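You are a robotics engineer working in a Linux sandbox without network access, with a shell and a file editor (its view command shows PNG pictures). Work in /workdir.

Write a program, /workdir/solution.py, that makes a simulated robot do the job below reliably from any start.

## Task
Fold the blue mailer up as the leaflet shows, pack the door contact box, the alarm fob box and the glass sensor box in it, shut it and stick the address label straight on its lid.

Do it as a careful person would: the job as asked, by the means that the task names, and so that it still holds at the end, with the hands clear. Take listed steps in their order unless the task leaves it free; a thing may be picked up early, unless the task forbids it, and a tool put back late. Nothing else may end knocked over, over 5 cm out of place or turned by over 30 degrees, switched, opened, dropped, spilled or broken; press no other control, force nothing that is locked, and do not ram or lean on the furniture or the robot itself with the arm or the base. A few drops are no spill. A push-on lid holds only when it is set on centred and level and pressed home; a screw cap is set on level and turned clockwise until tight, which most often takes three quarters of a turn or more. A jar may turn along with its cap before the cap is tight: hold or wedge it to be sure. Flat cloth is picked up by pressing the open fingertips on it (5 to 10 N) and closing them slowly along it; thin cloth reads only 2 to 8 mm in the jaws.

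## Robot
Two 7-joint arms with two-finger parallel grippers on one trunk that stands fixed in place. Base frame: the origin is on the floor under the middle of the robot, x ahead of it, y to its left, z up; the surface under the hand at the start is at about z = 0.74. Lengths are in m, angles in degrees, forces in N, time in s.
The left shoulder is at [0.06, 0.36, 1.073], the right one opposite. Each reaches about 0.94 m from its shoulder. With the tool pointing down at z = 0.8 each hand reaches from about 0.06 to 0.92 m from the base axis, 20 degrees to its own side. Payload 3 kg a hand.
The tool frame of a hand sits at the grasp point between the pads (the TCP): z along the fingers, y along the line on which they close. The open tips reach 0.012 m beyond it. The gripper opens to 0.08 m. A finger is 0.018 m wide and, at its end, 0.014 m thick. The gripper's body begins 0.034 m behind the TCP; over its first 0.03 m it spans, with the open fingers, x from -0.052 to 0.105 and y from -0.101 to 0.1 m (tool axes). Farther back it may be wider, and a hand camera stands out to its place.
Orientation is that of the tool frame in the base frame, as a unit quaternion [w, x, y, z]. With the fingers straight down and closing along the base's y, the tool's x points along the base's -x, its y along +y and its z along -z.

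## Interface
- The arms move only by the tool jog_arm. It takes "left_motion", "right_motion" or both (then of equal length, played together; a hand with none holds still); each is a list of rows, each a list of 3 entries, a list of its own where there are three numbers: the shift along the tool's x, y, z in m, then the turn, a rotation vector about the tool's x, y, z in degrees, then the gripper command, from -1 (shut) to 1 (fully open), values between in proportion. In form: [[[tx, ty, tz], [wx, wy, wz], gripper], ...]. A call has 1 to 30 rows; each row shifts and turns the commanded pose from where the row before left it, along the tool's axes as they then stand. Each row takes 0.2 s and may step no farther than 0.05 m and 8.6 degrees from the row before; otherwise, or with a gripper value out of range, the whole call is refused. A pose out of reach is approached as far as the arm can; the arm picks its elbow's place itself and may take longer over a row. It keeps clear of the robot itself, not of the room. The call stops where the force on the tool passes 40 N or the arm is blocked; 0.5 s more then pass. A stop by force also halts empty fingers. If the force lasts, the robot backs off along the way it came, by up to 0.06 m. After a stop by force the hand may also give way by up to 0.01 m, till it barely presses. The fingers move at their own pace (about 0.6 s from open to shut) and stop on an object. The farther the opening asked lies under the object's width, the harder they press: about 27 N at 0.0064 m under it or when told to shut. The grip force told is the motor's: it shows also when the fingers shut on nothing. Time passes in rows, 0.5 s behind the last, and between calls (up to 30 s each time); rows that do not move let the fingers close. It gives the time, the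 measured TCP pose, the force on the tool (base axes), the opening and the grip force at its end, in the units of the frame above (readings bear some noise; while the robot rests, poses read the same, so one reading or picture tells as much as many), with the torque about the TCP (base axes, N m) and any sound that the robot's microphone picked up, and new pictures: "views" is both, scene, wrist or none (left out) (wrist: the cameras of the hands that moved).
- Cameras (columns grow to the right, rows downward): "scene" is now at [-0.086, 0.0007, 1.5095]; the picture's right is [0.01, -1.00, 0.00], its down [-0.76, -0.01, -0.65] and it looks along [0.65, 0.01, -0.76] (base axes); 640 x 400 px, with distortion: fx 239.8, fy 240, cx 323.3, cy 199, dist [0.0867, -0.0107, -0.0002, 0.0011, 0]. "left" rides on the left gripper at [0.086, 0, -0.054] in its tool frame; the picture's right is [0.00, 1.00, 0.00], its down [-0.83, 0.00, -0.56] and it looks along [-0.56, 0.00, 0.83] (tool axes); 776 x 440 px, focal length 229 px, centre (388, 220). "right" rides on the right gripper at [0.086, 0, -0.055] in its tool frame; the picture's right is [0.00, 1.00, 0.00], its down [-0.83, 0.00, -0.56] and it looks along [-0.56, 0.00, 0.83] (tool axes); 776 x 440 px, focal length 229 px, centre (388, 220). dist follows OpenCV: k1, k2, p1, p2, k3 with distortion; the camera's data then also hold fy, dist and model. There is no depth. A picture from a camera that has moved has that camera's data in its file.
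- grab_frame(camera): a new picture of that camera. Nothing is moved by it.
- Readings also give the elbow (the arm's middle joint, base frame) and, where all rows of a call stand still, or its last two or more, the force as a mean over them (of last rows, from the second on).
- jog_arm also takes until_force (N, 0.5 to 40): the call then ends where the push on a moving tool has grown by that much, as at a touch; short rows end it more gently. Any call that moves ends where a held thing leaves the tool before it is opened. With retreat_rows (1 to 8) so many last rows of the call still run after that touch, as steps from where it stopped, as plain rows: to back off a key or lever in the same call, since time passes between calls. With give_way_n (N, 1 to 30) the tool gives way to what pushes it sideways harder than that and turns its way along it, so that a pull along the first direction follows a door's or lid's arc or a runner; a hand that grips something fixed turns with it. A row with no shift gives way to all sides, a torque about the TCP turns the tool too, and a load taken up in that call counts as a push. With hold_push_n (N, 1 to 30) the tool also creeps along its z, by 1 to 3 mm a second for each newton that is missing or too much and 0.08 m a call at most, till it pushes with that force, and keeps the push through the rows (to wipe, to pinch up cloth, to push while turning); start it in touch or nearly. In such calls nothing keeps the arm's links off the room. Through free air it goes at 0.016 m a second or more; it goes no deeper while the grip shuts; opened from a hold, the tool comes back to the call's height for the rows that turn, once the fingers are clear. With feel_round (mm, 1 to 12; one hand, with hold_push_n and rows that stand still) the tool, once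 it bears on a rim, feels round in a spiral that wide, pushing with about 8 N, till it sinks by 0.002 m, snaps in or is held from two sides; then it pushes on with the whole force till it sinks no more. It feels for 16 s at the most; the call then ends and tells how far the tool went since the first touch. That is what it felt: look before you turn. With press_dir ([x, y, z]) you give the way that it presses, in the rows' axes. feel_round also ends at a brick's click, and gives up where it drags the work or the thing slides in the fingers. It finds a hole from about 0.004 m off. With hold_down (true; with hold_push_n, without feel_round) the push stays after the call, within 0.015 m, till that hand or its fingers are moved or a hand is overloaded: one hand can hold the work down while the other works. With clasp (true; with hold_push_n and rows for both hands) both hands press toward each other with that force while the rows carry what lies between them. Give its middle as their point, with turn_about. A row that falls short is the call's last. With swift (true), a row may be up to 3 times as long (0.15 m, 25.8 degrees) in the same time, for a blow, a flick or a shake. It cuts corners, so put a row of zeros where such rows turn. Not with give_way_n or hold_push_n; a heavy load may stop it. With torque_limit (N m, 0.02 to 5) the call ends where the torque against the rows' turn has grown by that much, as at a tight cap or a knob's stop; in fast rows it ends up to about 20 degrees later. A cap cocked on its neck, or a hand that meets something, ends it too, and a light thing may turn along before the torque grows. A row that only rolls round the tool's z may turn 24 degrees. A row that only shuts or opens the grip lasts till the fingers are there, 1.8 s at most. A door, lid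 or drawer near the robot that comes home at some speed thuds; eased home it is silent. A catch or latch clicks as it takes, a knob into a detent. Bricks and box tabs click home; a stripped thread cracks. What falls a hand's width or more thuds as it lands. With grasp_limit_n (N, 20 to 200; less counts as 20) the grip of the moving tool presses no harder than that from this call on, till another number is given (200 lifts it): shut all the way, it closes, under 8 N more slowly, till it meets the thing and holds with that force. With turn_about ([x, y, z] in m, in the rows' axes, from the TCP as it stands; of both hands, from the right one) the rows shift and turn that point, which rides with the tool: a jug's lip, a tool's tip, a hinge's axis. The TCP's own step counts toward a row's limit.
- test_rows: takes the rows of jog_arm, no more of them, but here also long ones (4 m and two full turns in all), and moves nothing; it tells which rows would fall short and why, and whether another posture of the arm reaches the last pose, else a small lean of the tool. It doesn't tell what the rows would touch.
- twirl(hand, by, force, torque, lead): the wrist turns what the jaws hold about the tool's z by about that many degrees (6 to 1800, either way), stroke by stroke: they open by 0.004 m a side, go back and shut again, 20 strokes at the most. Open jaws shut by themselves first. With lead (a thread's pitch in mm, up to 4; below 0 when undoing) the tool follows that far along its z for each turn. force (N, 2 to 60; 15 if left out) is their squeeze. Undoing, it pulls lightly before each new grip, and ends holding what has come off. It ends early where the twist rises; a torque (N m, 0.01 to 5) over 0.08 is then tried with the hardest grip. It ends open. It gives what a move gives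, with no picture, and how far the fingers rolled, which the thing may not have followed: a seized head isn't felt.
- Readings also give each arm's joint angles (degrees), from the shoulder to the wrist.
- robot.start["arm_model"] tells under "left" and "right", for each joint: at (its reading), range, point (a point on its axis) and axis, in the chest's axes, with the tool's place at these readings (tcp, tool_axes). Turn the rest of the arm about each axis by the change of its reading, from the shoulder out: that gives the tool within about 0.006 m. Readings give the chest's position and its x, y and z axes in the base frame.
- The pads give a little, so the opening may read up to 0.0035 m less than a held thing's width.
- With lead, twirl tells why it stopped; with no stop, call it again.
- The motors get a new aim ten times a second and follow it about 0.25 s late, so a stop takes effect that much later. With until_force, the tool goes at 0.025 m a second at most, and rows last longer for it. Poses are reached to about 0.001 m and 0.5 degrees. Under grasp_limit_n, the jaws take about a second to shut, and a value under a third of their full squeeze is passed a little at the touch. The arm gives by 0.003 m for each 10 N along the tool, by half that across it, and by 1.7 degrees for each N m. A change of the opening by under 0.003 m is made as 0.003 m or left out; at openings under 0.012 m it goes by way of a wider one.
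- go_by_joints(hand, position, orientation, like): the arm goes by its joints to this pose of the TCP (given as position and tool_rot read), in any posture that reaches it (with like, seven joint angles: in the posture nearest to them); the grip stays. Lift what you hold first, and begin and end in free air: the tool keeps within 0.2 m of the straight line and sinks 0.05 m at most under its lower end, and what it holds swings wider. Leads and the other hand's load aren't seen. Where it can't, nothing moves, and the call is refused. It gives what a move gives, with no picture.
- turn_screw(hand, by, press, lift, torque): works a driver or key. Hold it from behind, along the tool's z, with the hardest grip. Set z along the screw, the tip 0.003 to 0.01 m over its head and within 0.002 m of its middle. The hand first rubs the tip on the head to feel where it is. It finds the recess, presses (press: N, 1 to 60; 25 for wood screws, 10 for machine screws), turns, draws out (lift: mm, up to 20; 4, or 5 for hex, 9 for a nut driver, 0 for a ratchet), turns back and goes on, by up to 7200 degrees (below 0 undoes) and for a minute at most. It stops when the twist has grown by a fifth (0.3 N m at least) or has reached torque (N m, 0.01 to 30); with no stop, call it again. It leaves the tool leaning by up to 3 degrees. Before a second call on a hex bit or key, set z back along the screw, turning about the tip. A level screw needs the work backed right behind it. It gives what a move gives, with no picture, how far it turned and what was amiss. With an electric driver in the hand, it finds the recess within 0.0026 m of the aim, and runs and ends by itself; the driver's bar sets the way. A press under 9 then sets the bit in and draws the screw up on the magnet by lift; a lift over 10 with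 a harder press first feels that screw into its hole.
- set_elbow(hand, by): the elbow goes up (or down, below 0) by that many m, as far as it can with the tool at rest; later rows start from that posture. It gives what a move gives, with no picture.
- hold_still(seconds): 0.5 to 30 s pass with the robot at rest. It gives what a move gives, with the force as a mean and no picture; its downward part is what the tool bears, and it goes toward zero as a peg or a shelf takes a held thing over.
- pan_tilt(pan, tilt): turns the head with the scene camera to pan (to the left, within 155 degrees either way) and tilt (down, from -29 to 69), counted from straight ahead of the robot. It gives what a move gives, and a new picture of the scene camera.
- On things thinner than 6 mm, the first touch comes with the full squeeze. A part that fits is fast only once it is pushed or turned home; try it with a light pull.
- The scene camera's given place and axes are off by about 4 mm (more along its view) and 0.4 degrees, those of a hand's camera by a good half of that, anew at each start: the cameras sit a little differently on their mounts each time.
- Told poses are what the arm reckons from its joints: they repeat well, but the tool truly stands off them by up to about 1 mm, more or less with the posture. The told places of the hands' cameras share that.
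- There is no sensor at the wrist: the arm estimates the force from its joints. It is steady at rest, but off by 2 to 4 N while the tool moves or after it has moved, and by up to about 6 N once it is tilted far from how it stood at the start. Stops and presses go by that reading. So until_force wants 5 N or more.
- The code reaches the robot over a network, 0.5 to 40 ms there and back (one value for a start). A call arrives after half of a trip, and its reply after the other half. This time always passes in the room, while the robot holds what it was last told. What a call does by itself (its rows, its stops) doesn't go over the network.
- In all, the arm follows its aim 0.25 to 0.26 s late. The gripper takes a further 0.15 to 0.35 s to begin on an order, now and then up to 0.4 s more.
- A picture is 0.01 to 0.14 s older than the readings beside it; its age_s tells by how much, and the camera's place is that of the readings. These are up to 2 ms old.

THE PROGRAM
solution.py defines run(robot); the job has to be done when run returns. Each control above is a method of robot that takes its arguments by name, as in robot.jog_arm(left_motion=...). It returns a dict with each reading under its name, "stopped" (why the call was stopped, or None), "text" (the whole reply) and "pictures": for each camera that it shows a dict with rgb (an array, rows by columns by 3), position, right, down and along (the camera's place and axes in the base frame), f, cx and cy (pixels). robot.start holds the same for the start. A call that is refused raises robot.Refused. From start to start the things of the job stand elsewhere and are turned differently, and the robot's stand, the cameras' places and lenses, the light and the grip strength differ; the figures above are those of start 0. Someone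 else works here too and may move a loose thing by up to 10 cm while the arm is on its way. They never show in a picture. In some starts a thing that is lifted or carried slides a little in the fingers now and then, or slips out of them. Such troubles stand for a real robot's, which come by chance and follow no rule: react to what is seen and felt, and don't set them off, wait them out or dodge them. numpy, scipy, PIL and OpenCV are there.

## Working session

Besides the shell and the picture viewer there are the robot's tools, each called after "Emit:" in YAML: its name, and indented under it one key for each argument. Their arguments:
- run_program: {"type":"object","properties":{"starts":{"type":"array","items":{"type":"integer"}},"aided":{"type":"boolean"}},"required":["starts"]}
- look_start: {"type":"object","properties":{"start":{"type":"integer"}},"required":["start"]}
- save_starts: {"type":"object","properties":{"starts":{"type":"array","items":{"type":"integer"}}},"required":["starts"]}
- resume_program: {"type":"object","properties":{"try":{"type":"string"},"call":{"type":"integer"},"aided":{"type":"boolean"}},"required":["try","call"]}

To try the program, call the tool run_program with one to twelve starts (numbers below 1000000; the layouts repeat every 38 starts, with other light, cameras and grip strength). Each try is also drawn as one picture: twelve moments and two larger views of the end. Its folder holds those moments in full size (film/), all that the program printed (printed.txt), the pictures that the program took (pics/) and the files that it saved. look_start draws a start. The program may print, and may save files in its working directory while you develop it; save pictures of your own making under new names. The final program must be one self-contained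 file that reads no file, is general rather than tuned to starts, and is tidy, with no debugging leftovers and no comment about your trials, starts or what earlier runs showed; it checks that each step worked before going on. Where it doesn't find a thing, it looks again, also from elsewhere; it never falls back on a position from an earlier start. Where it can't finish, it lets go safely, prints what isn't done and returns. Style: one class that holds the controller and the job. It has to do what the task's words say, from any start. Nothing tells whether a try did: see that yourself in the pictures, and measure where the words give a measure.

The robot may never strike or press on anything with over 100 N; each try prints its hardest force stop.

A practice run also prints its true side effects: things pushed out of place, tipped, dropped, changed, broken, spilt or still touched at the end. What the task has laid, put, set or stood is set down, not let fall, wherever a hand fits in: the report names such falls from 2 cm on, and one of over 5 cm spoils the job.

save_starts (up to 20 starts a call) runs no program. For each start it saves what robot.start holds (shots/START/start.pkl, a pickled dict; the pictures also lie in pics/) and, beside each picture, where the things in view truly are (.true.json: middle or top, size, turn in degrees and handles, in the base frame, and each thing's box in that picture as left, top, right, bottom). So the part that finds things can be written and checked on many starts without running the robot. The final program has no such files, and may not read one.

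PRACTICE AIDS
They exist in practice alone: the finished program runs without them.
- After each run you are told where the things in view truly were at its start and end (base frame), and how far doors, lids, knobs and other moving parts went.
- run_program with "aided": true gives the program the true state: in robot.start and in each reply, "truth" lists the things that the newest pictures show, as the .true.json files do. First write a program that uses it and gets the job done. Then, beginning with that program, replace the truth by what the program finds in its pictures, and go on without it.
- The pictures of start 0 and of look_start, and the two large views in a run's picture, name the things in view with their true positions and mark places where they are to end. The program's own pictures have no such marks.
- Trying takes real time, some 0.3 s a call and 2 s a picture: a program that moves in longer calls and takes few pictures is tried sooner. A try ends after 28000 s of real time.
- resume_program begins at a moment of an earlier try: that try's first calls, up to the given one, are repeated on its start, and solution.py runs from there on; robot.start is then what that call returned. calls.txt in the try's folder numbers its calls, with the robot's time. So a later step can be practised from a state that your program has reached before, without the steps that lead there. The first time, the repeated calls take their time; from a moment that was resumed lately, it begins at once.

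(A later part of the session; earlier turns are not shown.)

Emit:
run_program:
  starts: [88,96,90,93,102,109,97,100]
  aided: true

```text
start 88: the program ran to its end; ended at 671 s after 258 calls; force stops 0; side effects: none; picture: runs/072_start88/film.png
truly, at the start (base frame, m): blue mailer middle [0.468, -0.073, 0.741], turned -90.0 degrees; door contact box middle [0.514, 0.309, 0.753], turned 4.0 degrees; blue mailer inside top [0.472, -0.073, 0.743], turned -90.0 degrees; alarm fob box middle [0.505, 0.387, 0.752], turned 7.0 degrees; glass sensor box middle [0.496, 0.464, 0.753], turned 10.0 degrees; address label middle [0.395, -0.405, 0.815], turned -70.0 degrees; yellow pick tray middle [0.505, 0.387, 0.746], turned 7.0 degrees; blue mailer right lid wing middle [0.655, -0.182, 0.741], turned to 0.0 degrees (shut 90.0, open 0.0); blue mailer right back ear middle [0.561, -0.19, 0.741], turned to 0.0 degrees (shut 90.0, open 0.0); blue mailer lid middle [0.656, -0.074, 0.741], turned to -0.0 degrees (shut 90.0, open 0.0); blue mailer back wall middle [0.563, -0.074, 0.741], turned to -0.0 degrees (shut 90.0, open 0.0); orange t-shirt middle [0.761, 0.469, 0.785], its own corners (two of the hem, then the upper outer ends) [[0.805, 0.568, 0.742], [0.785, 0.535, 0.741], [0.721, 0.565, 0.77], [0.736, 0.566, 0.744]], the middle of its top edge [0.739, 0.41, 0.818], 12% lying open; blue mailer tuck flap middle [0.745, -0.074, 0.741], turned to -0.0 degrees (shut 90.0, open 0.0); blue mailer right outer wall middle [0.468, -0.202, 0.741], turned to -0.0 degrees (shut 90.0, open 0.0); blue mailer right wall top middle [0.468, -0.241, 0.741], turned to 0.0 degrees (shut 90.0, open 0.0); blue mailer right inner wall middle [0.467, -0.28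, 0.741], turned to 0.0 degrees (shut 90.0, open 0.0)
truly, at the end (base frame, m): blue mailer middle [0.464, 0.061, 0.799], turned -69.0 degrees; door contact box middle [0.5, 0.336, 0.753], turned 3.0 degrees; blue mailer inside top [0.467, 0.062, 0.795], turned -69.0 degrees; alarm fob box middle [0.505, 0.387, 0.752], turned 7.0 degrees; glass sensor box middle [0.496, 0.464, 0.753], turned 10.0 degrees; address label middle [0.395, -0.405, 0.815], turned -70.0 degrees; blue mailer right front ear middle [0.521, -0.014, 0.838], turned to 89.5 degrees (shut 90.0, open 0.0); blue mailer front wall middle [0.484, 0.068, 0.864], turned to 90.1 degrees (shut 90.0, open 0.0); blue mailer left wall top middle [0.497, 0.17, 0.815], turned to 90.3 degrees (shut 90.0, open 0.0); blue mailer left outer wall middle [0.464, 0.161, 0.807], turned to 89.6 degrees (shut 90.0, open 0.0); blue mailer right outer wall middle [0.53, -0.014, 0.807], turned to 89.7 degrees (shut 90.0, open 0.0); blue mailer right inner wall middle [0.529, -0.007, 0.807], turned to 100.2 degrees (shut 90.0, open 0.0); blue mailer right wall top middle [0.562, 0.002, 0.815], turned to 79.1 degrees (shut 90.0, open 0.0); blue mailer left lid wing middle [0.556, 0.212, 0.75], turned to -4.2 degrees (shut 90.0, open 0.0); blue mailer back wall middle [0.509, 0.078, 0.749], turned to 90.1 degrees (shut 90.0, open 0.0); yellow pick tray middle [0.505, 0.387, 0.746], turned 7.0 degrees
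truly, parts that move: blue mailer right lid wing turns from 90 (shut) to 0 (open) degrees: 0 at the start, 0 to 0.8 on the way, 0.7 at the end; blue mailer right back ear turns from 90 (shut) to 0 (open) degrees: 0 at the start, -24.6 to 154.8 on the way, 89.5 at the end; blue mailer lid turns from 90 (shut) to 0 (open) degrees: -0 at the start, -61.6 to 5 on the way, -18.6 at the end; blue mailer back wall turns from 90 (shut) to 0 (open) degrees: -0 at the start, -0.1 to 90.1 on the way, 90.1 at the end; blue mailer tuck flap turns from 90 (shut) to 0 (open) degrees: -0 at the start, -0 to 0.1 on the way, 0.1 at the end; blue mailer right outer wall turns from 90 (shut) to 0 (open) degrees: -0 at the start, -2.9 to 90.4 on the way, 89.7 at the end; blue mailer right wall top turns from 90 (shut) to 0 (open) degrees: 0 at the start, -0.2 to 92 on the way, 79.1 at the end; blue mailer right inner wall turns from 90 (shut) to 0 (open) degrees: 0 at the start, 0 to 132.8 on the way, 100.2 at the end

start 96: the program ran to its end; ended at 1376 s after 559 calls; force stops 4, the hardest at 48 N; side effects: none; picture: runs/072_start96/film.png
truly, at the start (base frame, m): blue mailer middle [0.535, 0.03, 0.741], turned -110.0 degrees; door contact box middle [0.527, 0.359, 0.753], turned 14.0 degrees; blue mailer inside top [0.539, 0.029, 0.743], turned -110.0 degrees; alarm fob box middle [0.504, 0.434, 0.752], turned 17.0 degrees; glass sensor box middle [0.481, 0.508, 0.753], turned 20.0 degrees; address label middle [0.562, -0.26, 0.815], turned -107.0 degrees; yellow pick tray middle [0.504, 0.434, 0.746], turned 17.0 degrees; blue mailer right outer wall middle [0.492, -0.091, 0.741], turned to -0.0 degrees (shut 90.0, open 0.0); blue mailer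 right back ear middle [0.584, -0.111, 0.741], turned to 0.0 degrees (shut 90.0, open 0.0); blue mailer right wall top middle [0.479, -0.128, 0.741], turned to 0.0 degrees (shut 90.0, open 0.0); blue mailer right inner wall middle [0.466, -0.164, 0.741], turned to 0.0 degrees (shut 90.0, open 0.0); label feeder middle [0.598, -0.271, 0.777], turned -107.0 degrees; blue mailer back wall middle [0.625, -0.002, 0.741], turned to -0.0 degrees (shut 90.0, open 0.0); blue mailer right front ear middle [0.408, -0.048, 0.741], turned to -0.0 degrees (shut 90.0, open 0.0); blue mailer right lid wing middle [0.675, -0.135, 0.741], turned to 0.0 degrees (shut 90.0, open 0.0); blue mailer left inner wall middle [0.605, 0.224, 0.741], turned to 0.0 degrees (shut 90.0, open 0.0)
truly, at the end (base frame, m): address label middle [0.43, 0.119, 0.812], turned -88.0 degrees; blue mailer left wall top middle [0.431, 0.209, 0.812], turned to 93.3 degrees (shut 90.0, open 0.0); blue mailer right wall top middle [0.441, 0.029, 0.812], turned to 93.0 degrees (shut 90.0, open 0.0); blue mailer left lid wing middle [0.433, 0.202, 0.784], turned to 89.2 degrees (shut 90.0, open 0.0); blue mailer right lid wing middle [0.442, 0.037, 0.784], turned to 89.2 degrees (shut 90.0, open 0.0); blue mailer left outer wall middle [0.431, 0.213, 0.777], turned to 89.6 degrees (shut 90.0, open 0.0); blue mailer right outer wall middle [0.441, 0.026, 0.777], turned to 89.6 degrees (shut 90.0, open 0.0); blue mailer left inner wall middle [0.431, 0.205, 0.777], turned to 86.1 degrees (shut 90.0, open 0.0); blue mailer right inner wall middle [0.441, 0.033, 0.777], turned to 86.4 degrees (shut 90.0, open 0.0); blue mailer lid middle [0.436, 0.119, 0.81], turned to 91.5 degrees (shut 90.0, open 0.0); blue mailer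 back wall middle [0.494, 0.122, 0.777], turned to 90.8 degrees (shut 90.0, open 0.0); blue mailer front wall middle [0.377, 0.116, 0.777], turned to 89.4 degrees (shut 90.0, open 0.0); yellow pick tray middle [0.504, 0.434, 0.746], turned 17.0 degrees; label feeder middle [0.597, -0.271, 0.777], turned -106.0 degrees
truly, parts that move: blue mailer right outer wall turns from 90 (shut) to 0 (open) degrees: -0 at the start, -1.8 to 90.4 on the way, 89.6 at the end; blue mailer right back ear turns from 90 (shut) to 0 (open) degrees: 0 at the start, -25.2 to 149.2 on the way, 89.5 at the end; blue mailer right wall top turns from 90 (shut) to 0 (open) degrees: 0 at the start, -0.7 to 94.1 on the way, 93 at the end; blue mailer right inner wall turns from 90 (shut) to 0 (open) degrees: 0 at the start, -0.5 to 131.4 on the way, 86.4 at the end; blue mailer back wall turns from 90 (shut) to 0 (open) degrees: -0 at the start, -0.8 to 91.1 on the way, 90.8 at the end; blue mailer right front ear turns from 90 (shut) to 0 (open) degrees: -0 at the start, -27.9 to 154.7 on the way, 89.5 at the end; blue mailer right lid wing turns from 90 (shut) to 0 (open) degrees: 0 at the start, 0 to 156.4 on the way, 89.2 at the end; blue mailer left inner wall turns from 90 (shut) to 0 (open) degrees: 0 at the start, 0 to 124.6 on the way, 86.1 at the end

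start 90: the program ran to its end; ended at 869 s after 346 calls; force stops 4, the hardest at 63 N; side effects: none; picture: runs/072_start90/film.png
truly, at the start (base frame, m): blue mailer middle [0.558, -0.049, 0.741], turned -60.0 degrees; door contact box middle [0.498, 0.456, 0.753], turned -162.0 degrees; blue mailer inside top [0.561, -0.047, 0.743], turned -60.0 degrees; alarm fob box middle [0.527, 0.383, 0.752], turned -159.0 degrees; glass sensor box middle [0.555, 0.311, 0.753], turned -156.0 degrees; address label middle [0.593, -0.39, 0.815], turned -85.0 degrees; blue mailer front wall middle [0.476, -0.096, 0.741], turned to 0.0 degrees (shut 90.0, open 0.0); blue mailer left front ear middle [0.418, 0.005, 0.741], turned to -0.0 degrees (shut 90.0, open 0.0); blue mailer right front ear middle [0.536, -0.196, 0.741], turned to -0.0 degrees (shut 90.0, open 0.0); blue mailer left outer wall middle [0.492, 0.063, 0.741], turned to -0.0 degrees (shut 90.0, open 0.0); blue mailer right outer wall middle [0.623, -0.16, 0.741], turned to -0.0 degrees (shut 90.0, open 0.0); blue mailer left wall top middle [0.473, 0.096, 0.741], turned to 0.0 degrees (shut 90.0, open 0.0); blue mailer back wall middle [0.639, -0.001, 0.741], turned to -0.0 degrees (shut 90.0, open 0.0); blue mailer right wall top middle [0.643, -0.193, 0.741], turned to 0.0 degrees (shut 90.0, open 0.0); blue mailer left back ear middle [0.579, 0.099, 0.741], turned to 0.0 degrees (shut 90.0, open 0.0); blue mailer left inner wall middle [0.453, 0.129, 0.741], turned to 0.0 degrees (shut 90.0, open 0.0)
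truly, at the end (base frame, m): blue mailer middle [0.461, 0.082, 0.741], turned -90.0 degrees; door contact box middle [0.498, 0.456, 0.753], turned -162.0 degrees; blue mailer inside top [0.465, 0.082, 0.743], turned -90.0 degrees; alarm fob box middle [0.527, 0.383, 0.752], turned -159.0 degrees; glass sensor box middle [0.555, 0.311, 0.753], turned -156.0 degrees; address label middle [0.593, -0.39, 0.815], turned -85.0 degrees; blue mailer left lid wing middle [0.544, 0.191, 0.866], turned to -4.2 degrees (shut 90.0, open 0.0); blue mailer right lid wing middle [0.541, -0.026, 0.867], turned to -1.3 degrees (shut 90.0, open 0.0); blue mailer tuck flap middle [0.57, 0.082, 0.951], turned to 0.1 degrees (shut 90.0, open 0.0); blue mailer left wall top middle [0.462, 0.173, 0.812], turned to 93.1 degrees (shut 90.0, open 0.0); blue mailer lid middle [0.541, 0.082, 0.867], turned to -16.5 degrees (shut 90.0, open 0.0); blue mailer left outer wall middle [0.462, 0.176, 0.777], turned to 89.6 degrees (shut 90.0, open 0.0); blue mailer left inner wall middle [0.462, 0.169, 0.777], turned to 86.3 degrees (shut 90.0, open 0.0); blue mailer right inner wall middle [0.461, -0.109, 0.77], turned to 53.5 degrees (shut 90.0, open 0.0); blue mailer right back ear middle [0.517, -0.034, 0.776], turned to 9.4 degrees (shut 90.0, open 0.0); blue mailer left back ear middle [0.495, 0.172, 0.777], turned to 89.5 degrees (shut 90.0, open 0.0)
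truly, parts that move: blue mailer front wall turns from 90 (shut) to 0 (open) degrees: 0 at the start, 0 to 148.8 on the way, 89.7 at the end; blue mailer left front ear turns from 90 (shut) to 0 (open) degrees: -0 at the start, -34.4 to 166.3 on the way, 89.5 at the end; blue mailer right front ear turns from 90 (shut) to 0 (open) degrees: -0 at the start, -34.4 to 159.1 on the way, 89.6 at the end; blue mailer left outer wall turns from 90 (shut) to 0 (open) degrees: -0 at the start, -0.5 to 91.3 on the way, 89.6 at the end; blue mailer right outer wall turns from 90 (shut) to 0 (open) degrees: -0 at the start, -4.9 to 2.8 on the way, -0 at the end; blue mailer left wall top turns from 90 (shut) to 0 (open) degrees: 0 at the start, 0 to 94.2 on the way, 93.1 at the end; blue mailer back wall turns from 90 (shut) to 0 (open) degrees: -0 at the start, -0.1 to 91 on the way, 87.9 at the end; blue mailer right wall top turns from 90 (shut) to 0 (open) degrees: 0 at the start, -0.1 to 14.5 on the way, 1.1 at the end

start 93: the program ran to its end; ended at 1028 s after 421 calls; force stops 0; side effects: none; picture: runs/072_start93/film.png
truly, at the start (base frame, m): blue mailer middle [0.597, -0.14, 0.741], turned -111.0 degrees; door contact box middle [0.644, 0.242, 0.753], turned 43.0 degrees; blue mailer inside top [0.601, -0.141, 0.743], turned -111.0 degrees; alarm fob box middle [0.587, 0.296, 0.752], turned 46.0 degrees; glass sensor box middle [0.531, 0.35, 0.753], turned 49.0 degrees; address label middle [0.647, -0.49, 0.815], turned -83.0 degrees; yellow pick tray middle [0.587, 0.296, 0.746], turned 46.0 degrees; blue mailer right back ear middle [0.642, -0.282, 0.741], turned to 0.0 degrees (shut 90.0, open 0.0); blue mailer right outer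 wall middle [0.551, -0.26, 0.741], turned to -0.0 degrees (shut 90.0, open 0.0); blue mailer right wall top middle [0.537, -0.297, 0.741], turned to 0.0 degrees (shut 90.0, open 0.0); blue mailer back wall middle [0.686, -0.174, 0.741], turned to -0.0 degrees (shut 90.0, open 0.0); blue mailer right inner wall middle [0.523, -0.332, 0.741], turned to 0.0 degrees (shut 90.0, open 0.0); blue mailer right lid wing middle [0.733, -0.309, 0.741], turned to 0.0 degrees (shut 90.0, open 0.0); blue mailer right front ear middle [0.468, -0.215, 0.741], turned to -0.0 degrees (shut 90.0, open 0.0); blue mailer lid middle [0.772, -0.208, 0.741], turned to -0.0 degrees (shut 90.0, open 0.0); blue mailer left front ear middle [0.552, 0.002, 0.741], turned to -0.0 degrees (shut 90.0, open 0.0)
truly, at the end (base frame, m): address label middle [0.457, 0.04, 0.812], turned -90.0 degrees; blue mailer right wall top middle [0.459, -0.05, 0.812], turned to 93.1 degrees (shut 90.0, open 0.0); blue mailer left wall top middle [0.457, 0.13, 0.812], turned to 93.4 degrees (shut 90.0, open 0.0); blue mailer left lid wing middle [0.459, 0.122, 0.784], turned to 89.2 degrees (shut 90.0, open 0.0); blue mailer right lid wing middle [0.461, -0.043, 0.784], turned to 89.2 degrees (shut 90.0, open 0.0); blue mailer right outer wall middle [0.459, -0.054, 0.777], turned to 89.6 degrees (shut 90.0, open 0.0); blue mailer left outer wall middle [0.457, 0.133, 0.777], turned to 89.6 degrees (shut 90.0, open 0.0); blue mailer right inner wall middle [0.459, -0.047, 0.777], turned to 86.3 degrees (shut 90.0, open 0.0); blue mailer left inner wall middle [0.457, 0.126, 0.777], turned to 86.0 degrees (shut 90.0, open 0.0); blue mailer lid middle [0.459, 0.04, 0.81], turned to 91.5 degrees (shut 90.0,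 open 0.0); blue mailer back wall middle [0.517, 0.04, 0.777], turned to 90.8 degrees (shut 90.0, open 0.0); blue mailer front wall middle [0.399, 0.039, 0.777], turned to 89.4 degrees (shut 90.0, open 0.0); yellow pick tray middle [0.587, 0.296, 0.746], turned 46.0 degrees
truly, parts that move: blue mailer right back ear turns from 90 (shut) to 0 (open) degrees: 0 at the start, -18 to 151.2 on the way, 89.5 at the end; blue mailer right outer wall turns from 90 (shut) to 0 (open) degrees: -0 at the start, -4.3 to 90.4 on the way, 89.6 at the end; blue mailer right wall top turns from 90 (shut) to 0 (open) degrees: 0 at the start, -0.2 to 94.1 on the way, 93.1 at the end; blue mailer back wall turns from 90 (shut) to 0 (open) degrees: -0 at the start, -0 to 91.1 on the way, 90.8 at the end; blue mailer right inner wall turns from 90 (shut) to 0 (open) degrees: 0 at the start, 0 to 132.3 on the way, 86.3 at the end; blue mailer right lid wing turns from 90 (shut) to 0 (open) degrees: 0 at the start, 0 to 156.4 on the way, 89.2 at the end; blue mailer right front ear turns from 90 (shut) to 0 (open) degrees: -0 at the start, -24.4 to 154.8 on the way, 89.5 at the end; blue mailer lid turns from 90 (shut) to 0 (open) degrees: -0 at the start, -67.7 to 91.5 on the way, 91.5 at the end

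start 102: the program ran to its end; ended at 1154 s after 475 calls; force stops 1, the hardest at 40 N; side effects: none; picture: runs/072_start102/film.png
truly, at the start (base frame, m): blue mailer middle [0.452, 0.01, 0.741], turned -133.0 degrees; door contact box middle [0.549, 0.334, 0.753], turned 68.0 degrees; blue mailer inside top [0.454, 0.007, 0.743], turned -133.0 degrees; alarm fob box middle [0.475, 0.359, 0.752], turned 71.0 degrees; glass sensor box middle [0.401, 0.383, 0.753], turned 75.0 degrees; address label middle [0.515, -0.412, 0.815], turned -66.0 degrees; yellow pick tray middle [0.475, 0.359, 0.746], turned 71.0 degrees; blue mailer back wall middle [0.521, -0.055, 0.741], turned to -0.0 degrees (shut 90.0, open 0.0); blue mailer right back ear middle [0.44, -0.139, 0.741], turned to 0.0 degrees (shut 90.0, open 0.0); blue mailer left front ear middle [0.463, 0.159, 0.741], turned to -0.0 degrees (shut 90.0, open 0.0); blue mailer right outer wall middle [0.363, -0.084, 0.741], turned to -0.0 degrees (shut 90.0, open 0.0); blue mailer lid middle [0.588, -0.118, 0.741], turned to -0.0 degrees (shut 90.0, open 0.0); blue mailer right lid wing middle [0.514, -0.197, 0.741], turned to 0.0 degrees (shut 90.0, open 0.0); blue mailer left back ear middle [0.599, 0.031, 0.741], turned to 0.0 degrees (shut 90.0, open 0.0); blue mailer right wall top middle [0.337, -0.112, 0.741], turned to 0.0 degrees (shut 90.0, open 0.0); blue mailer front wall middle [0.383, 0.074, 0.741], turned to 0.0 degrees (shut 90.0, open 0.0)
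truly, at the end (base frame, m): address label middle [0.428, -0.079, 1.01], turned -124.0 degrees; blue mailer left wall top middle [0.462, 0.181, 0.813], turned to 86.8 degrees (shut 90.0, open 0.0); blue mailer right wall top middle [0.462, 0.0, 0.812], turned to 92.9 degrees (shut 90.0, open 0.0); blue mailer left lid wing middle [0.464, 0.173, 0.784], turned to 89.2 degrees (shut 90.0, open 0.0); blue mailer right lid wing middle [0.464, 0.008, 0.784], turned to 89.2 degrees (shut 90.0, open 0.0); blue mailer left outer wall middle [0.462, 0.184, 0.777], turned to 89.6 degrees (shut 90.0, open 0.0); blue mailer right outer wall middle [0.462, -0.003, 0.777], turned to 89.6 degrees (shut 90.0, open 0.0); blue mailer left inner wall middle [0.462, 0.177, 0.778], turned to 92.6 degrees (shut 90.0, open 0.0); blue mailer right inner wall middle [0.462, 0.004, 0.777], turned to 86.5 degrees (shut 90.0, open 0.0); blue mailer lid middle [0.463, 0.09, 0.81], turned to 91.5 degrees (shut 90.0, open 0.0); blue mailer back wall middle [0.521, 0.09, 0.777], turned to 90.8 degrees (shut 90.0, open 0.0); blue mailer front wall middle [0.403, 0.09, 0.777], turned to 89.4 degrees (shut 90.0, open 0.0); yellow pick tray middle [0.474, 0.359, 0.746], turned 71.0 degrees; label feeder middle [0.549, -0.397, 0.777], turned -66.0 degrees
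truly, parts that move: blue mailer back wall turns from 90 (shut) to 0 (open) degrees: -0 at the start, -0.1 to 91 on the way, 90.8 at the end; blue mailer right back ear turns from 90 (shut) to 0 (open) degrees: 0 at the start, -27.6 to 155.6 on the way, 89.5 at the end; blue mailer left front ear turns from 90 (shut) to 0 (open) degrees: -0 at the start, -24.1 to 163.7 on the way, 89.5 at the end; blue mailer right outer wall turns from 90 (shut) to 0 (open) degrees: -0 at the start, -2.4 to 90.4 on the way, 89.6 at the end; blue mailer lid turns from 90 (shut) to 0 (open) degrees: -0 at the start, -67.8 to 91.5 on the way, 91.5 at the end; blue mailer right lid wing turns from 90 (shut) to 0 (open) degrees: 0 at the start, 0 to 158.9 on the way, 89.2 at the end; blue mailer left back ear turns from 90 (shut) to 0 (open) degrees: 0 at the start, -27.6 to 156.9 on the way, 89.5 at the end; blue mailer right wall top turns from 90 (shut) to 0 (open) degrees: 0 at the start, -0.2 to 94.1 on the way, 92.9 at the end

start 109: the program ran to its end; ended at 846 s after 347 calls; force stops 0; side effects: none; picture: runs/072_start109/film.png
truly, at the start (base frame, m): blue mailer middle [0.545, 0.042, 0.741], turned -57.0 degrees; door contact box middle [0.686, 0.409, 0.753], turned 75.0 degrees; blue mailer inside top [0.548, 0.044, 0.743], turned -57.0 degrees; alarm fob box middle [0.61, 0.425, 0.752], turned 78.0 degrees; glass sensor box middle [0.534, 0.441, 0.753], turned 81.0 degrees; address label middle [0.618, -0.263, 0.815], turned -104.0 degrees; blue mailer front wall middle [0.465, -0.01, 0.741], turned to 0.0 degrees (shut 90.0, open 0.0); blue mailer right front ear middle [0.53, -0.107, 0.741], turned to -0.0 degrees (shut 90.0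, open 0.0); blue mailer left inner wall middle [0.432, 0.215, 0.741], turned to 0.0 degrees (shut 90.0, open 0.0); blue mailer left wall top middle [0.453, 0.182, 0.741], turned to 0.0 degrees (shut 90.0, open 0.0); blue mailer right outer wall middle [0.615, -0.067, 0.741], turned to -0.0 degrees (shut 90.0, open 0.0); blue mailer left back ear middle [0.559, 0.19, 0.741], turned to 0.0 degrees (shut 90.0, open 0.0); blue mailer right wall top middle [0.636, -0.099, 0.741], turned to 0.0 degrees (shut 90.0, open 0.0); blue mailer left outer wall middle [0.474, 0.15, 0.741], turned to -0.0 degrees (shut 90.0, open 0.0); yellow pick tray middle [0.61, 0.425, 0.746], turned 78.0 degrees; blue mailer left front ear middle [0.403, 0.089, 0.741], turned to -0.0 degrees (shut 90.0, open 0.0)
truly, at the end (base frame, m): blue mailer middle [0.463, 0.107, 0.741], turned -92.0 degrees; door contact box middle [0.656, 0.428, 0.753], turned 75.0 degrees; blue mailer inside top [0.467, 0.107, 0.743], turned -92.0 degrees; alarm fob box middle [0.599, 0.428, 0.752], turned 80.0 degrees; glass sensor box middle [0.534, 0.441, 0.753], turned 81.0 degrees; address label middle [0.618, -0.263, 0.815], turned -104.0 degrees; blue mailer right lid wing middle [0.542, -0.005, 0.865], turned to -0.1 degrees (shut 90.0, open 0.0); blue mailer left lid wing middle [0.551, 0.212, 0.865], turned to -4.1 degrees (shut 90.0, open 0.0); blue mailer tuck flap middle [0.58, 0.103, 0.948], turned to -0.1 degrees (shut 90.0, open 0.0); blue mailer left wall top middle [0.466, 0.197, 0.812], turned to 93.6 degrees (shut 90.0, open 0.0); blue mailer right wall top middle [0.46, 0.017, 0.813], turned to 79.4 degrees (shut 90.0, open 0.0); blue mailer lid middle [0.545, 0.104, 0.865], turned to -22.0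 degrees (shut 90.0, open 0.0); blue mailer left outer wall middle [0.466, 0.2, 0.777], turned to 89.6 degrees (shut 90.0, open 0.0); blue mailer left inner wall middle [0.466, 0.193, 0.777], turned to 85.8 degrees (shut 90.0, open 0.0); blue mailer right outer wall middle [0.46, 0.013, 0.777], turned to 89.7 degrees (shut 90.0, open 0.0); blue mailer right inner wall middle [0.46, 0.02, 0.779], turned to 99.9 degrees (shut 90.0, open 0.0)
truly, parts that move: blue mailer front wall turns from 90 (shut) to 0 (open) degrees: 0 at the start, 0 to 146.1 on the way, 89.6 at the end; blue mailer right front ear turns from 90 (shut) to 0 (open) degrees: -0 at the start, -26 to 153.1 on the way, 89.5 at the end; blue mailer left inner wall turns from 90 (shut) to 0 (open) degrees: 0 at the start, 0 to 125.1 on the way, 85.8 at the end; blue mailer left wall top turns from 90 (shut) to 0 (open) degrees: 0 at the start, 0 to 94.6 on the way, 93.6 at the end; blue mailer right outer wall turns from 90 (shut) to 0 (open) degrees: -0 at the start, -2.8 to 90.4 on the way, 89.7 at the end; blue mailer left back ear turns from 90 (shut) to 0 (open) degrees: 0 at the start, -25 to 155.6 on the way, 89.5 at the end; blue mailer right wall top turns from 90 (shut) to 0 (open) degrees: 0 at the start, -0.3 to 91.6 on the way, 79.4 at the end; blue mailer left outer wall turns from 90 (shut) to 0 (open) degrees: -0 at the start, -0 to 90.9 on the way, 89.6 at the end

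start 97: the program ran to its end; ended at 1171 s after 468 calls; force stops 0; side effects: none; picture: runs/072_start97/film.png
truly, at the start (base frame, m): blue mailer middle [0.37, -0.011, 0.741], turned -80.0 degrees; door contact box middle [0.486, 0.494, 0.753], turned 133.0 degrees; blue mailer inside top [0.374, -0.01, 0.743], turned -80.0 degrees; alarm fob box middle [0.432, 0.438, 0.752], turned 136.0 degrees; glass sensor box middle [0.379, 0.381, 0.753], turned 140.0 degrees; address label middle [0.465, -0.321, 0.815], turned -116.0 degrees; yellow pick tray middle [0.432, 0.438, 0.746], turned 136.0 degrees; blue mailer left inner wall middle [0.333, 0.192, 0.741], turned to 0.0 degrees (shut 90.0, open 0.0); blue mailer right back ear middle [0.483, -0.109, 0.741], turned to 0.0 degrees (shut 90.0, open 0.0); blue mailer back wall middle [0.463, 0.006, 0.741], turned to -0.0 degrees (shut 90.0, open 0.0); blue mailer left wall top middle [0.34, 0.154, 0.741], turned to 0.0 degrees (shut 90.0, open 0.0); blue mailer right lid wing middle [0.574, -0.084, 0.741], turned to 0.0 degrees (shut 90.0, open 0.0); blue mailer lid middle [0.555, 0.023, 0.741], turned to -0.0 degrees (shut 90.0, open 0.0); blue mailer right outer wall middle [0.393, -0.138, 0.741], turned to -0.0 degrees (shut 90.0, open 0.0); blue mailer left back ear middle [0.441, 0.12, 0.741], turned to 0.0 degrees (shut 90.0, open 0.0); blue mailer right wall top middle [0.4, -0.176, 0.741], turned to 0.0 degrees (shut 90.0, open 0.0)
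truly, at the end (base frame, m): blue mailer middle [0.484, 0.144, 0.741], turned -89.0 degrees; alarm fob box middle [0.493, 0.09, 0.751], turned -176.0 degrees; address label middle [0.465, -0.321, 0.815], turned -116.0 degrees; blue mailer right lid wing middle [0.481, 0.062, 0.823], turned to 88.9 degrees (shut 90.0, open 0.0); blue mailer left lid wing middle [0.477, 0.227, 0.823], turned to 88.5 degrees (shut 90.0, open 0.0); blue mailer left wall top middle [0.482, 0.235, 0.813], turned to 85.2 degrees (shut 90.0, open 0.0); blue mailer right wall top middle [0.486, 0.054, 0.812], turned to 93.4 degrees (shut 90.0, open 0.0); blue mailer tuck flap middle [0.42, 0.143, 0.859], turned to 66.2 degrees (shut 90.0, open 0.0); blue mailer lid middle [0.494, 0.145, 0.845], turned to 55.0 degrees (shut 90.0, open 0.0); blue mailer right outer wall middle [0.487, 0.051, 0.777], turned to 89.6 degrees (shut 90.0, open 0.0); blue mailer left outer wall middle [0.482, 0.238, 0.777], turned to 89.6 degrees (shut 90.0, open 0.0); blue mailer front wall middle [0.426, 0.143, 0.777], turned to 91.0 degrees (shut 90.0, open 0.0); blue mailer back wall middle [0.543, 0.146, 0.777], turned to 91.1 degrees (shut 90.0, open 0.0); yellow pick tray middle [0.432, 0.438, 0.746], turned 136.0 degrees; label feeder middle [0.499, -0.337, 0.777], turned -116.0 degrees
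truly, parts that move: blue mailer left inner wall turns from 90 (shut) to 0 (open) degrees: 0 at the start, 0 to 124.5 on the way, 94.2 at the end; blue mailer right back ear turns from 90 (shut) to 0 (open) degrees: 0 at the start, -28.8 to 154.5 on the way, 90.2 at the end; blue mailer back wall turns from 90 (shut) to 0 (open) degrees: -0 at the start, -0 to 91.1 on the way, 91.1 at the end; blue mailer left wall top turns from 90 (shut) to 0 (open) degrees: 0 at the start, 0 to 90.3 on the way, 85.2 at the end; blue mailer right lid wing turns from 90 (shut) to 0 (open) degrees: 0 at the start, 0 to 158.4 on the way, 88.9 at the end; blue mailer lid turns from 90 (shut) to 0 (open) degrees: -0 at the start, -67.1 to 86.6 on the way, 55 at the end; blue mailer right outer wall turns from 90 (shut) to 0 (open) degrees: -0 at the start, -3 to 90.5 on the way, 89.6 at the end; blue mailer left back ear turns from 90 (shut) to 0 (open) degrees: 0 at the start, -28.8 to 157.7 on the way, 89.5 at the end

start 100: the program ran to its end; ended at 421 s after 167 calls; force stops 0; side effects: none; picture: runs/072_start100/film.png
truly, at the start (base frame, m): blue mailer middle [0.391, 0.045, 0.741], turned -113.0 degrees; door contact box middle [0.44, 0.562, 0.753], turned -155.0 degrees; blue mailer inside top [0.395, 0.043, 0.743], turned -113.0 degrees; alarm fob box middle [0.477, 0.494, 0.752], turned -152.0 degrees; glass sensor box middle [0.514, 0.425, 0.753], turned -148.0 degrees; address label middle [0.465, -0.282, 0.815], turned -75.0 degrees; blue mailer lid middle [0.564, -0.027, 0.741], turned to -0.0 degrees (shut 90.0, open 0.0); blue mailer back wall middle [0.478, 0.008, 0.741], turned to -0.0 degrees (shut 90.0, open 0.0); blue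 mailer right lid wing middle [0.522, -0.128, 0.741], turned to 0.0 degrees (shut 90.0, open 0.0); blue mailer tuck flap middle [0.646, -0.062, 0.741], turned to -0.0 degrees (shut 90.0, open 0.0); blue mailer right back ear middle [0.432, -0.099, 0.741], turned to 0.0 degrees (shut 90.0, open 0.0); blue mailer left lid wing middle [0.606, 0.073, 0.741], turned to 0.0 degrees (shut 90.0, open 0.0); blue mailer left back ear middle [0.521, 0.116, 0.741], turned to 0.0 degrees (shut 90.0, open 0.0); yellow pick tray middle [0.477, 0.494, 0.746], turned -152.0 degrees; blue mailer right outer wall middle [0.341, -0.075, 0.741], turned to -0.0 degrees (shut 90.0, open 0.0); label feeder middle [0.501, -0.272, 0.777], turned -75.0 degrees
truly, at the end (base frame, m): blue mailer middle [0.409, 0.057, 0.742], turned -90.0 degrees; door contact box middle [0.44, 0.562, 0.753], turned -155.0 degrees; blue mailer inside top [0.413, 0.057, 0.743], turned -90.0 degrees; alarm fob box middle [0.477, 0.494, 0.752], turned -152.0 degrees; glass sensor box middle [0.514, 0.425, 0.753], turned -148.0 degrees; address label middle [0.465, -0.282, 0.815], turned -75.0 degrees; blue mailer right lid wing middle [0.541, -0.052, 0.845], turned to 0.4 degrees (shut 90.0, open 0.0); blue mailer left lid wing middle [0.543, 0.165, 0.844], turned to -3.9 degrees (shut 90.0, open 0.0); blue mailer tuck flap middle [0.604, 0.057, 0.908], turned to 0.1 degrees (shut 90.0, open 0.0); blue mailer left back ear middle [0.461, 0.149, 0.784], turned to 86.3 degrees (shut 90.0, open 0.0); blue mailer lid middle [0.541, 0.057, 0.845], turned to -17.8 degrees (shut 90.0, open 0.0); blue mailer right back ear middle [0.487, -0.059, 0.77], turned to -8.7 degrees (shut 90.0, open 0.0); blue mailer left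 front ear middle [0.334, 0.173, 0.772], turned to -13.5 degrees (shut 90.0, open 0.0); blue mailer right front ear middle [0.333, -0.058, 0.772], turned to -13.3 degrees (shut 90.0, open 0.0); blue mailer left wall top middle [0.41, 0.225, 0.742], turned to 0.0 degrees (shut 90.0, open 0.0); blue mailer right wall top middle [0.409, -0.111, 0.742], turned to -0.1 degrees (shut 90.0, open 0.0)
truly, parts that move: blue mailer lid turns from 90 (shut) to 0 (open) degrees: -0 at the start, -63.2 to 5.7 on the way, -17.8 at the end; blue mailer back wall turns from 90 (shut) to 0 (open) degrees: -0 at the start, -0 to 85.7 on the way, 62.8 at the end; blue mailer right lid wing turns from 90 (shut) to 0 (open) degrees: 0 at the start, 0 to 0.4 on the way, 0.4 at the end; blue mailer tuck flap turns from 90 (shut) to 0 (open) degrees: -0 at the start, -0 to 0.1 on the way, 0.1 at the end; blue mailer right back ear turns from 90 (shut) to 0 (open) degrees: 0 at the start, -27.8 to 0.4 on the way, -8.7 at the end; blue mailer left lid wing turns from 90 (shut) to 0 (open) degrees: 0 at the start, -26.9 to 60 on the way, -3.9 at the end; blue mailer left back ear turns from 90 (shut) to 0 (open) degrees: 0 at the start, -27.8 to 153.6 on the way, 86.3 at the end; blue mailer right outer wall turns from 90 (shut) to 0 (open) degrees: -0 at the start, -4.2 to 0.5 on the way, 0 at the end
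```

```bash
cd /workdir && cat lg.sh && for s in 88 96 90 93 102 109 97 100; do echo "=== $s"; grep -E "Could not|Stopped|mailer is folded|Traceback|Error" runs/072_start$s/printed.txt | cut -c1-220; done
```

```text
#!/bin/bash
# lg.sh run start [lines]
sed -E 's/^L (fold|shut|pack|label|None)? ?//; s/Could not (fold the crease )?/!/; s/ at this try//; s/\(the readings.*//; s/the force on the tool passed its limit/F/; s/[rl]\.tip[+-]\/(tab|Ri|Li) -?[0-9]+,? ?//g; s/^   >> /> /' runs/$1_start$2/log.txt | grep -v '^door\|^end' | tail -${3:-99} | cut -c1-210
=== 88
=== 96
=== 90
=== 93
=== 102
=== 109
=== 97
=== 100
```

```bash
cd /workdir && cat aid.py && cat jl.py && cat ed.py && cat pv.py
```

```text
import sys,pickle,os,traceback,time,inspect
from sol import *
import model
np.set_printoptions(suppress=True,precision=1,linewidth=200)
NAMES={'front wall':'front','back wall':'back','lid':'lid','tuck flap':'flap'}; SH={'front':'F','back':'B','lid':'L','flap':'T'}
for w,s,S in (('right','+','R'),('left','-','L')):
    for n,k,c in (('outer wall','outer','o'),('wall top','top','t'),('inner wall','inner','i'),('front ear','front ear','f'),('back ear','back ear','b'),('lid wing','wing','w')):
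        NAMES[w+' '+n]=k+s; SH[k+s]=S+c
def short(o): return ' '.join(o.split()).replace('[ ','[').replace('. ',' ').replace('.]',']').replace(' ]',']')
SKIP=('move','feel','bear','check_grip','go','leave','grip','withdraw','push','<lambda>','prepared','from_easier_side','achieve','crease','look','press')
class Aid(Packer):
    trace=()   # functions whose moves are logged
    stop=None
    def __init__(s,robot):
        s.T={}; s.n=0; s.said=''; s.last={}; s.depth=0
        super().__init__(robot); s.keep(robot.start)
        s.id=str(int(abs(sum(robot.start['pictures']['scene']['position']))*1e5)) if 'scene' in robot.start.get('pictures',{}) else ''
    def keep(s,r):
        for t in r.get('truth') or []: s.T[t['name']]=t
    def who(s): return [(f.function,f.lineno) for f in inspect.stack(0) if f.filename.endswith('sol.py') and f.function not in SKIP+('call',)]
    def call(s,c,**k):
        q0={h:s.now[h+'_joint angles'] for h in HANDS}
        r=super().call(c,**k); s.n+=1; s.keep(r)
        if c!='grab_frame':
            with open('joints.pkl','ab') as f: pickle.dump((s.n,s.who()[:1],c,k,q0,{h:s.now[h+'_joint angles'] for h in HANDS},r['stopped'],{h:s.now[h+'_contact_force'] for h in HANDS}),f)
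        for l in r.get('text','').split('\n'):
            if not l.startswith(('clock','left_','right_','chest','head','left joints','right joints','truth','picture')) and l.strip() and 'as much as was asked' not in l and l!='taken' and 'left the tool' not in l and 'stops so far' not in l and 'stopped in row' not in l: print('   >>',s.n,s.who()[:1],l[:110])
        if c=='jog_arm' and s.trace:
            w=s.who()
            if w and w[0][0] in s.trace: s.note('  %s:%d'%w[0])
        return r
    chunk=0
    def move(s,near=None,far=None,step=40.,**o):
        w=s.who() if s.chunk else []
        if w and w[0][0] in s.trace and far is None and isinstance(near,list) and len(near)>1 and not o:
            k=1 if len(near)<10 else s.chunk
            for i in range(0,len(near),k): super().move(near[i:i+k],None,step)
            return False
        return super().move(near,far,step,**o)
    def true_angles(s): return {NAMES[n[12:]]:t['now'] for n,t in s.T.items() if n[12:] in NAMES}
    def tp(s,n='blue mailer'):
        t=s.T[n]; return vec(t['centre'][0]*1000,t['centre'][1]*1000,t['yaw'])
    def err(s,p,n='blue mailer',add=0,mod=360):
        if n not in s.T: return '?'
        t=s.tp(n)+(0,0,add); e=local(t,(*p[:2],0)); e[2]=(p[2]-t[2]+mod/2)%mod-mod/2; return str(e.round(1))
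    def look(s,expected=None):
        t=time.process_time(); s.depth+=1
        try: f=super().look(expected)
        finally: s.depth-=1
        w=[n for n,_ in s.who()]
        o=f"L {w[0] if w else ''} c{s.n} {f:.2f} "
        if s.T:
            a=s.true_angles(); est={**s.angles,**s.locked}; names={s.named(n) for n in expected or {}}
            o+=f"e{s.err(s.mailer)} "+' '.join('%s%.0f/%.0f'%(SH[k],est.get(k,0),a[k]) for k in CREASES if k in a and (k in names or abs(a[k]-est.get(k,0))>5))
        else: o+=' '.join('%s%.0f'%(SH[s.named(k)],s.angle(k)) for k in expected or {})
        if 'make_room' in w or not s.T: o+=f' at{s.mailer.round()}'
        if w[:1]!=['pin'] or f<.75: print(short(o))
        if w[:1] not in(['pin'],['make_room'],['put']): s.save()
        if s.stop and s.stop(s): raise SystemExit
        return f
    def survey(s):
        if s.tray is not None: return
        super().survey()
        if s.T: print(short(f"survey c{s.n} {s.mailer.round()} {s.free_span[0]:.0f} e{s.err(s.mailer)} tray{s.err(s.tray,'yellow pick tray',0,180)} lab{s.err(vec(*placed(s.feeder,(0,-38,0))[:2],s.feeder[2]),'address label')}"))
        s.save()
    def approach(s,name,*a):
        super().approach(name,*a); n=name[4:].replace('label','address label')
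        if s.T: print(short(f"A {n[:5]} c{s.n} {s.frame.round()} e{s.err(s.frame,n,0 if 'label' in n else 90,180)}"))
    def things(s):
        if s.T: print(short(' '.join(f"{n[:4]}{local(s.tp(),vec(*s.T[n]['centre'])*1000).round()}{(s.T[n]['yaw']-s.tp()[2]+45)%90-45:+.0f}/{s.T[n]['tilt']}" for n in [*GOODS,'address label'] if n in s.T)))
    def note(s,text=''):
        a=s.true_angles(); o=f"{text} c{s.n} ["+' '.join('%s%.0f'%(SH[k],a[k]) for k in a if abs(a[k]-s.last.get(k,0))>=1.5)+']'
        s.last.update({k:v for k,v in a.items() if abs(v-s.last.get(k,0))>=1.5})
        if s.T: o+=' M'+s.err(s.mailer)
        for h in (s.near,s.far):
            t=f" {h[0]}{np.round(s.where(h),1)} f{np.round(s.force(h)).astype(int)} w{s.now[h+'_width']*1000:.0f}"
            key=t.split(' f')[0]
            if h==s.near or key!=s.said: o+=t
            if h==s.far: s.said=key
        print(short(o))
    def clr(s,lim=4):
        p=s.tp(); M=rz(p[2])
        print('   ~',model.clear({h[0]:(local(p,s.pose(h)[0]),M.T@s.pose(h)[1],s.now[h+'_width']*1000) for h in HANDS},{SH[k]:v for k,v in s.true_angles().items()},lim),s.q())
    def q(s): return ' '.join(h[0]+str(np.round(s.now[h+'_joint angles']).astype(int).tolist()).replace(' ','') for h in HANDS)
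    def back_off(s):
        if s.T: s.note('  at'); s.clr()
        super().back_off()
    def key(s): return '_'.join('%.0f'%(v*1e4) for h in HANDS for v in s.now[h+'_position'])+'_%.0f'%(s.now['clock']*10)
    def save(s):
        pickle.dump({k:v for k,v in s.__dict__.items() if k not in ('robot','now','trace','stop','chunk')}|{'views':[{k:(v.astype(np.float16) if k=='colour' else v) for k,v in w.items() if k not in('blue','white','black','brown')} for w in s.views]},open(f'/workdir/state/{s.key()}.pkl','wb'))
    def restore(s):
        if s.now['clock']>1:
            k=vec(*s.key().split('_')); F=sorted(os.listdir('/workdir/state'),key=lambda f:-os.path.getmtime('/workdir/state/'+f))
            f=min(F,key=lambda f:np.abs((vec(*f[:-4].split('_'))-k)*vec(1,1,1,1,1,1,3)).sum())
            s.__dict__.update(pickle.load(open('/workdir/state/'+f,'rb'))); print('resumed',s.n,k[-1],f[-9:-4])
            for w in s.views: w['colour']=w['colour'].astype(np.float32)
def main(f,quiet=False):
    def run(robot):
        b=Aid(robot); b.restore(); out=sys.stdout
        if quiet: sys.stdout=open('log.txt','w',buffering=1)
        try: f(b)
        except SystemExit: pass
        except Trouble as e:
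            print('TROUBLE',e,[l.lineno for l in traceback.extract_tb(e.__traceback__)])
            if b.T: b.note('at'); b.clr()
        b.things(); print('end',b.n,round(b.now['clock'])); sys.stdout=out
    return run
import pickle,sys,numpy as np
run,st,a,b=sys.argv[1],sys.argv[2],int(sys.argv[3]),int(sys.argv[4])
f=open(f'runs/{run}_start{st}/joints.pkl','rb')
while True:
    try: n,who,c,k,q0,q1,stopped,F=pickle.load(f)
    except EOFError: break
    if a<=n<=b:
        print(n,'%s:%d'%who[0] if who else '',c[:7],' '.join(f'{key[0]}{len(v)}' for key,v in k.items() if key.endswith('motion')),*[key[:8] for key in k if not key.endswith('motion')][:1],' '.join(h[0]+str(np.round(F[h]).astype(int).tolist()).replace(' ','') for h in F),(stopped or '')[:32], *([h[0]+str(np.round(q1[h]).astype(int).tolist()).replace(' ','') for h in F] if len(sys.argv)>5 else []))
def edit(*pairs,add='',f='sol.py'):
    s=open(f).read()
    for a,b in zip(pairs[::2],pairs[1::2]):
        assert s.count(a)==1,(s.count(a),a)
        s=s.replace(a,b)
    open(f,'w').write(s+add)
def swap(name,new,f='sol.py',indent='    '):
    import re
    s=open(f).read()
    m=re.search(r'^%sdef %s\(.*?(?=^%s(?:def |@|# ---|class )|^def |^class |\Z)'%(indent,name,indent),s,re.S|re.M); assert m,name
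    tail=m.group(0)[len(m.group(0).rstrip('\n')):]
    open(f,'w').write(s[:m.start()]+(new.strip('\n')+tail if new.strip() else '')+s[m.end():])
"""Views from saved pictures."""
import json,sol
from sol import *
from PIL import Image
class Rob:
    class Refused(Exception): pass
def load(path,gap=80):
    j=json.load(open(path+'.json')); hand=path.split('_')[-1]
    j['rgb']=np.array(Image.open(path+'.png').convert('RGB'))
    A=vec(j['right'],j['down'],j['along']); C=vec((0,1,0),(-.829,0,-.559),(-.559,0,.829)); R=A.T@C
    u,_,v=np.linalg.svd(R); R=u@v; p=vec(*j['position'])-R@vec(.086,0,-.054)
    q=np.roll(Rotation.from_matrix(R).as_quat(),1); r=Rob(); r.start={}
    for h in HANDS: r.start.update({h+'_position':p if h==hand else vec(0,0,3),h+'_tool_rot':q,h+'_width':gap/1000})
    r.grab_frame=lambda camera:{'text':'','pictures':{hand:j}}
    return Packer(r).view(hand)
```

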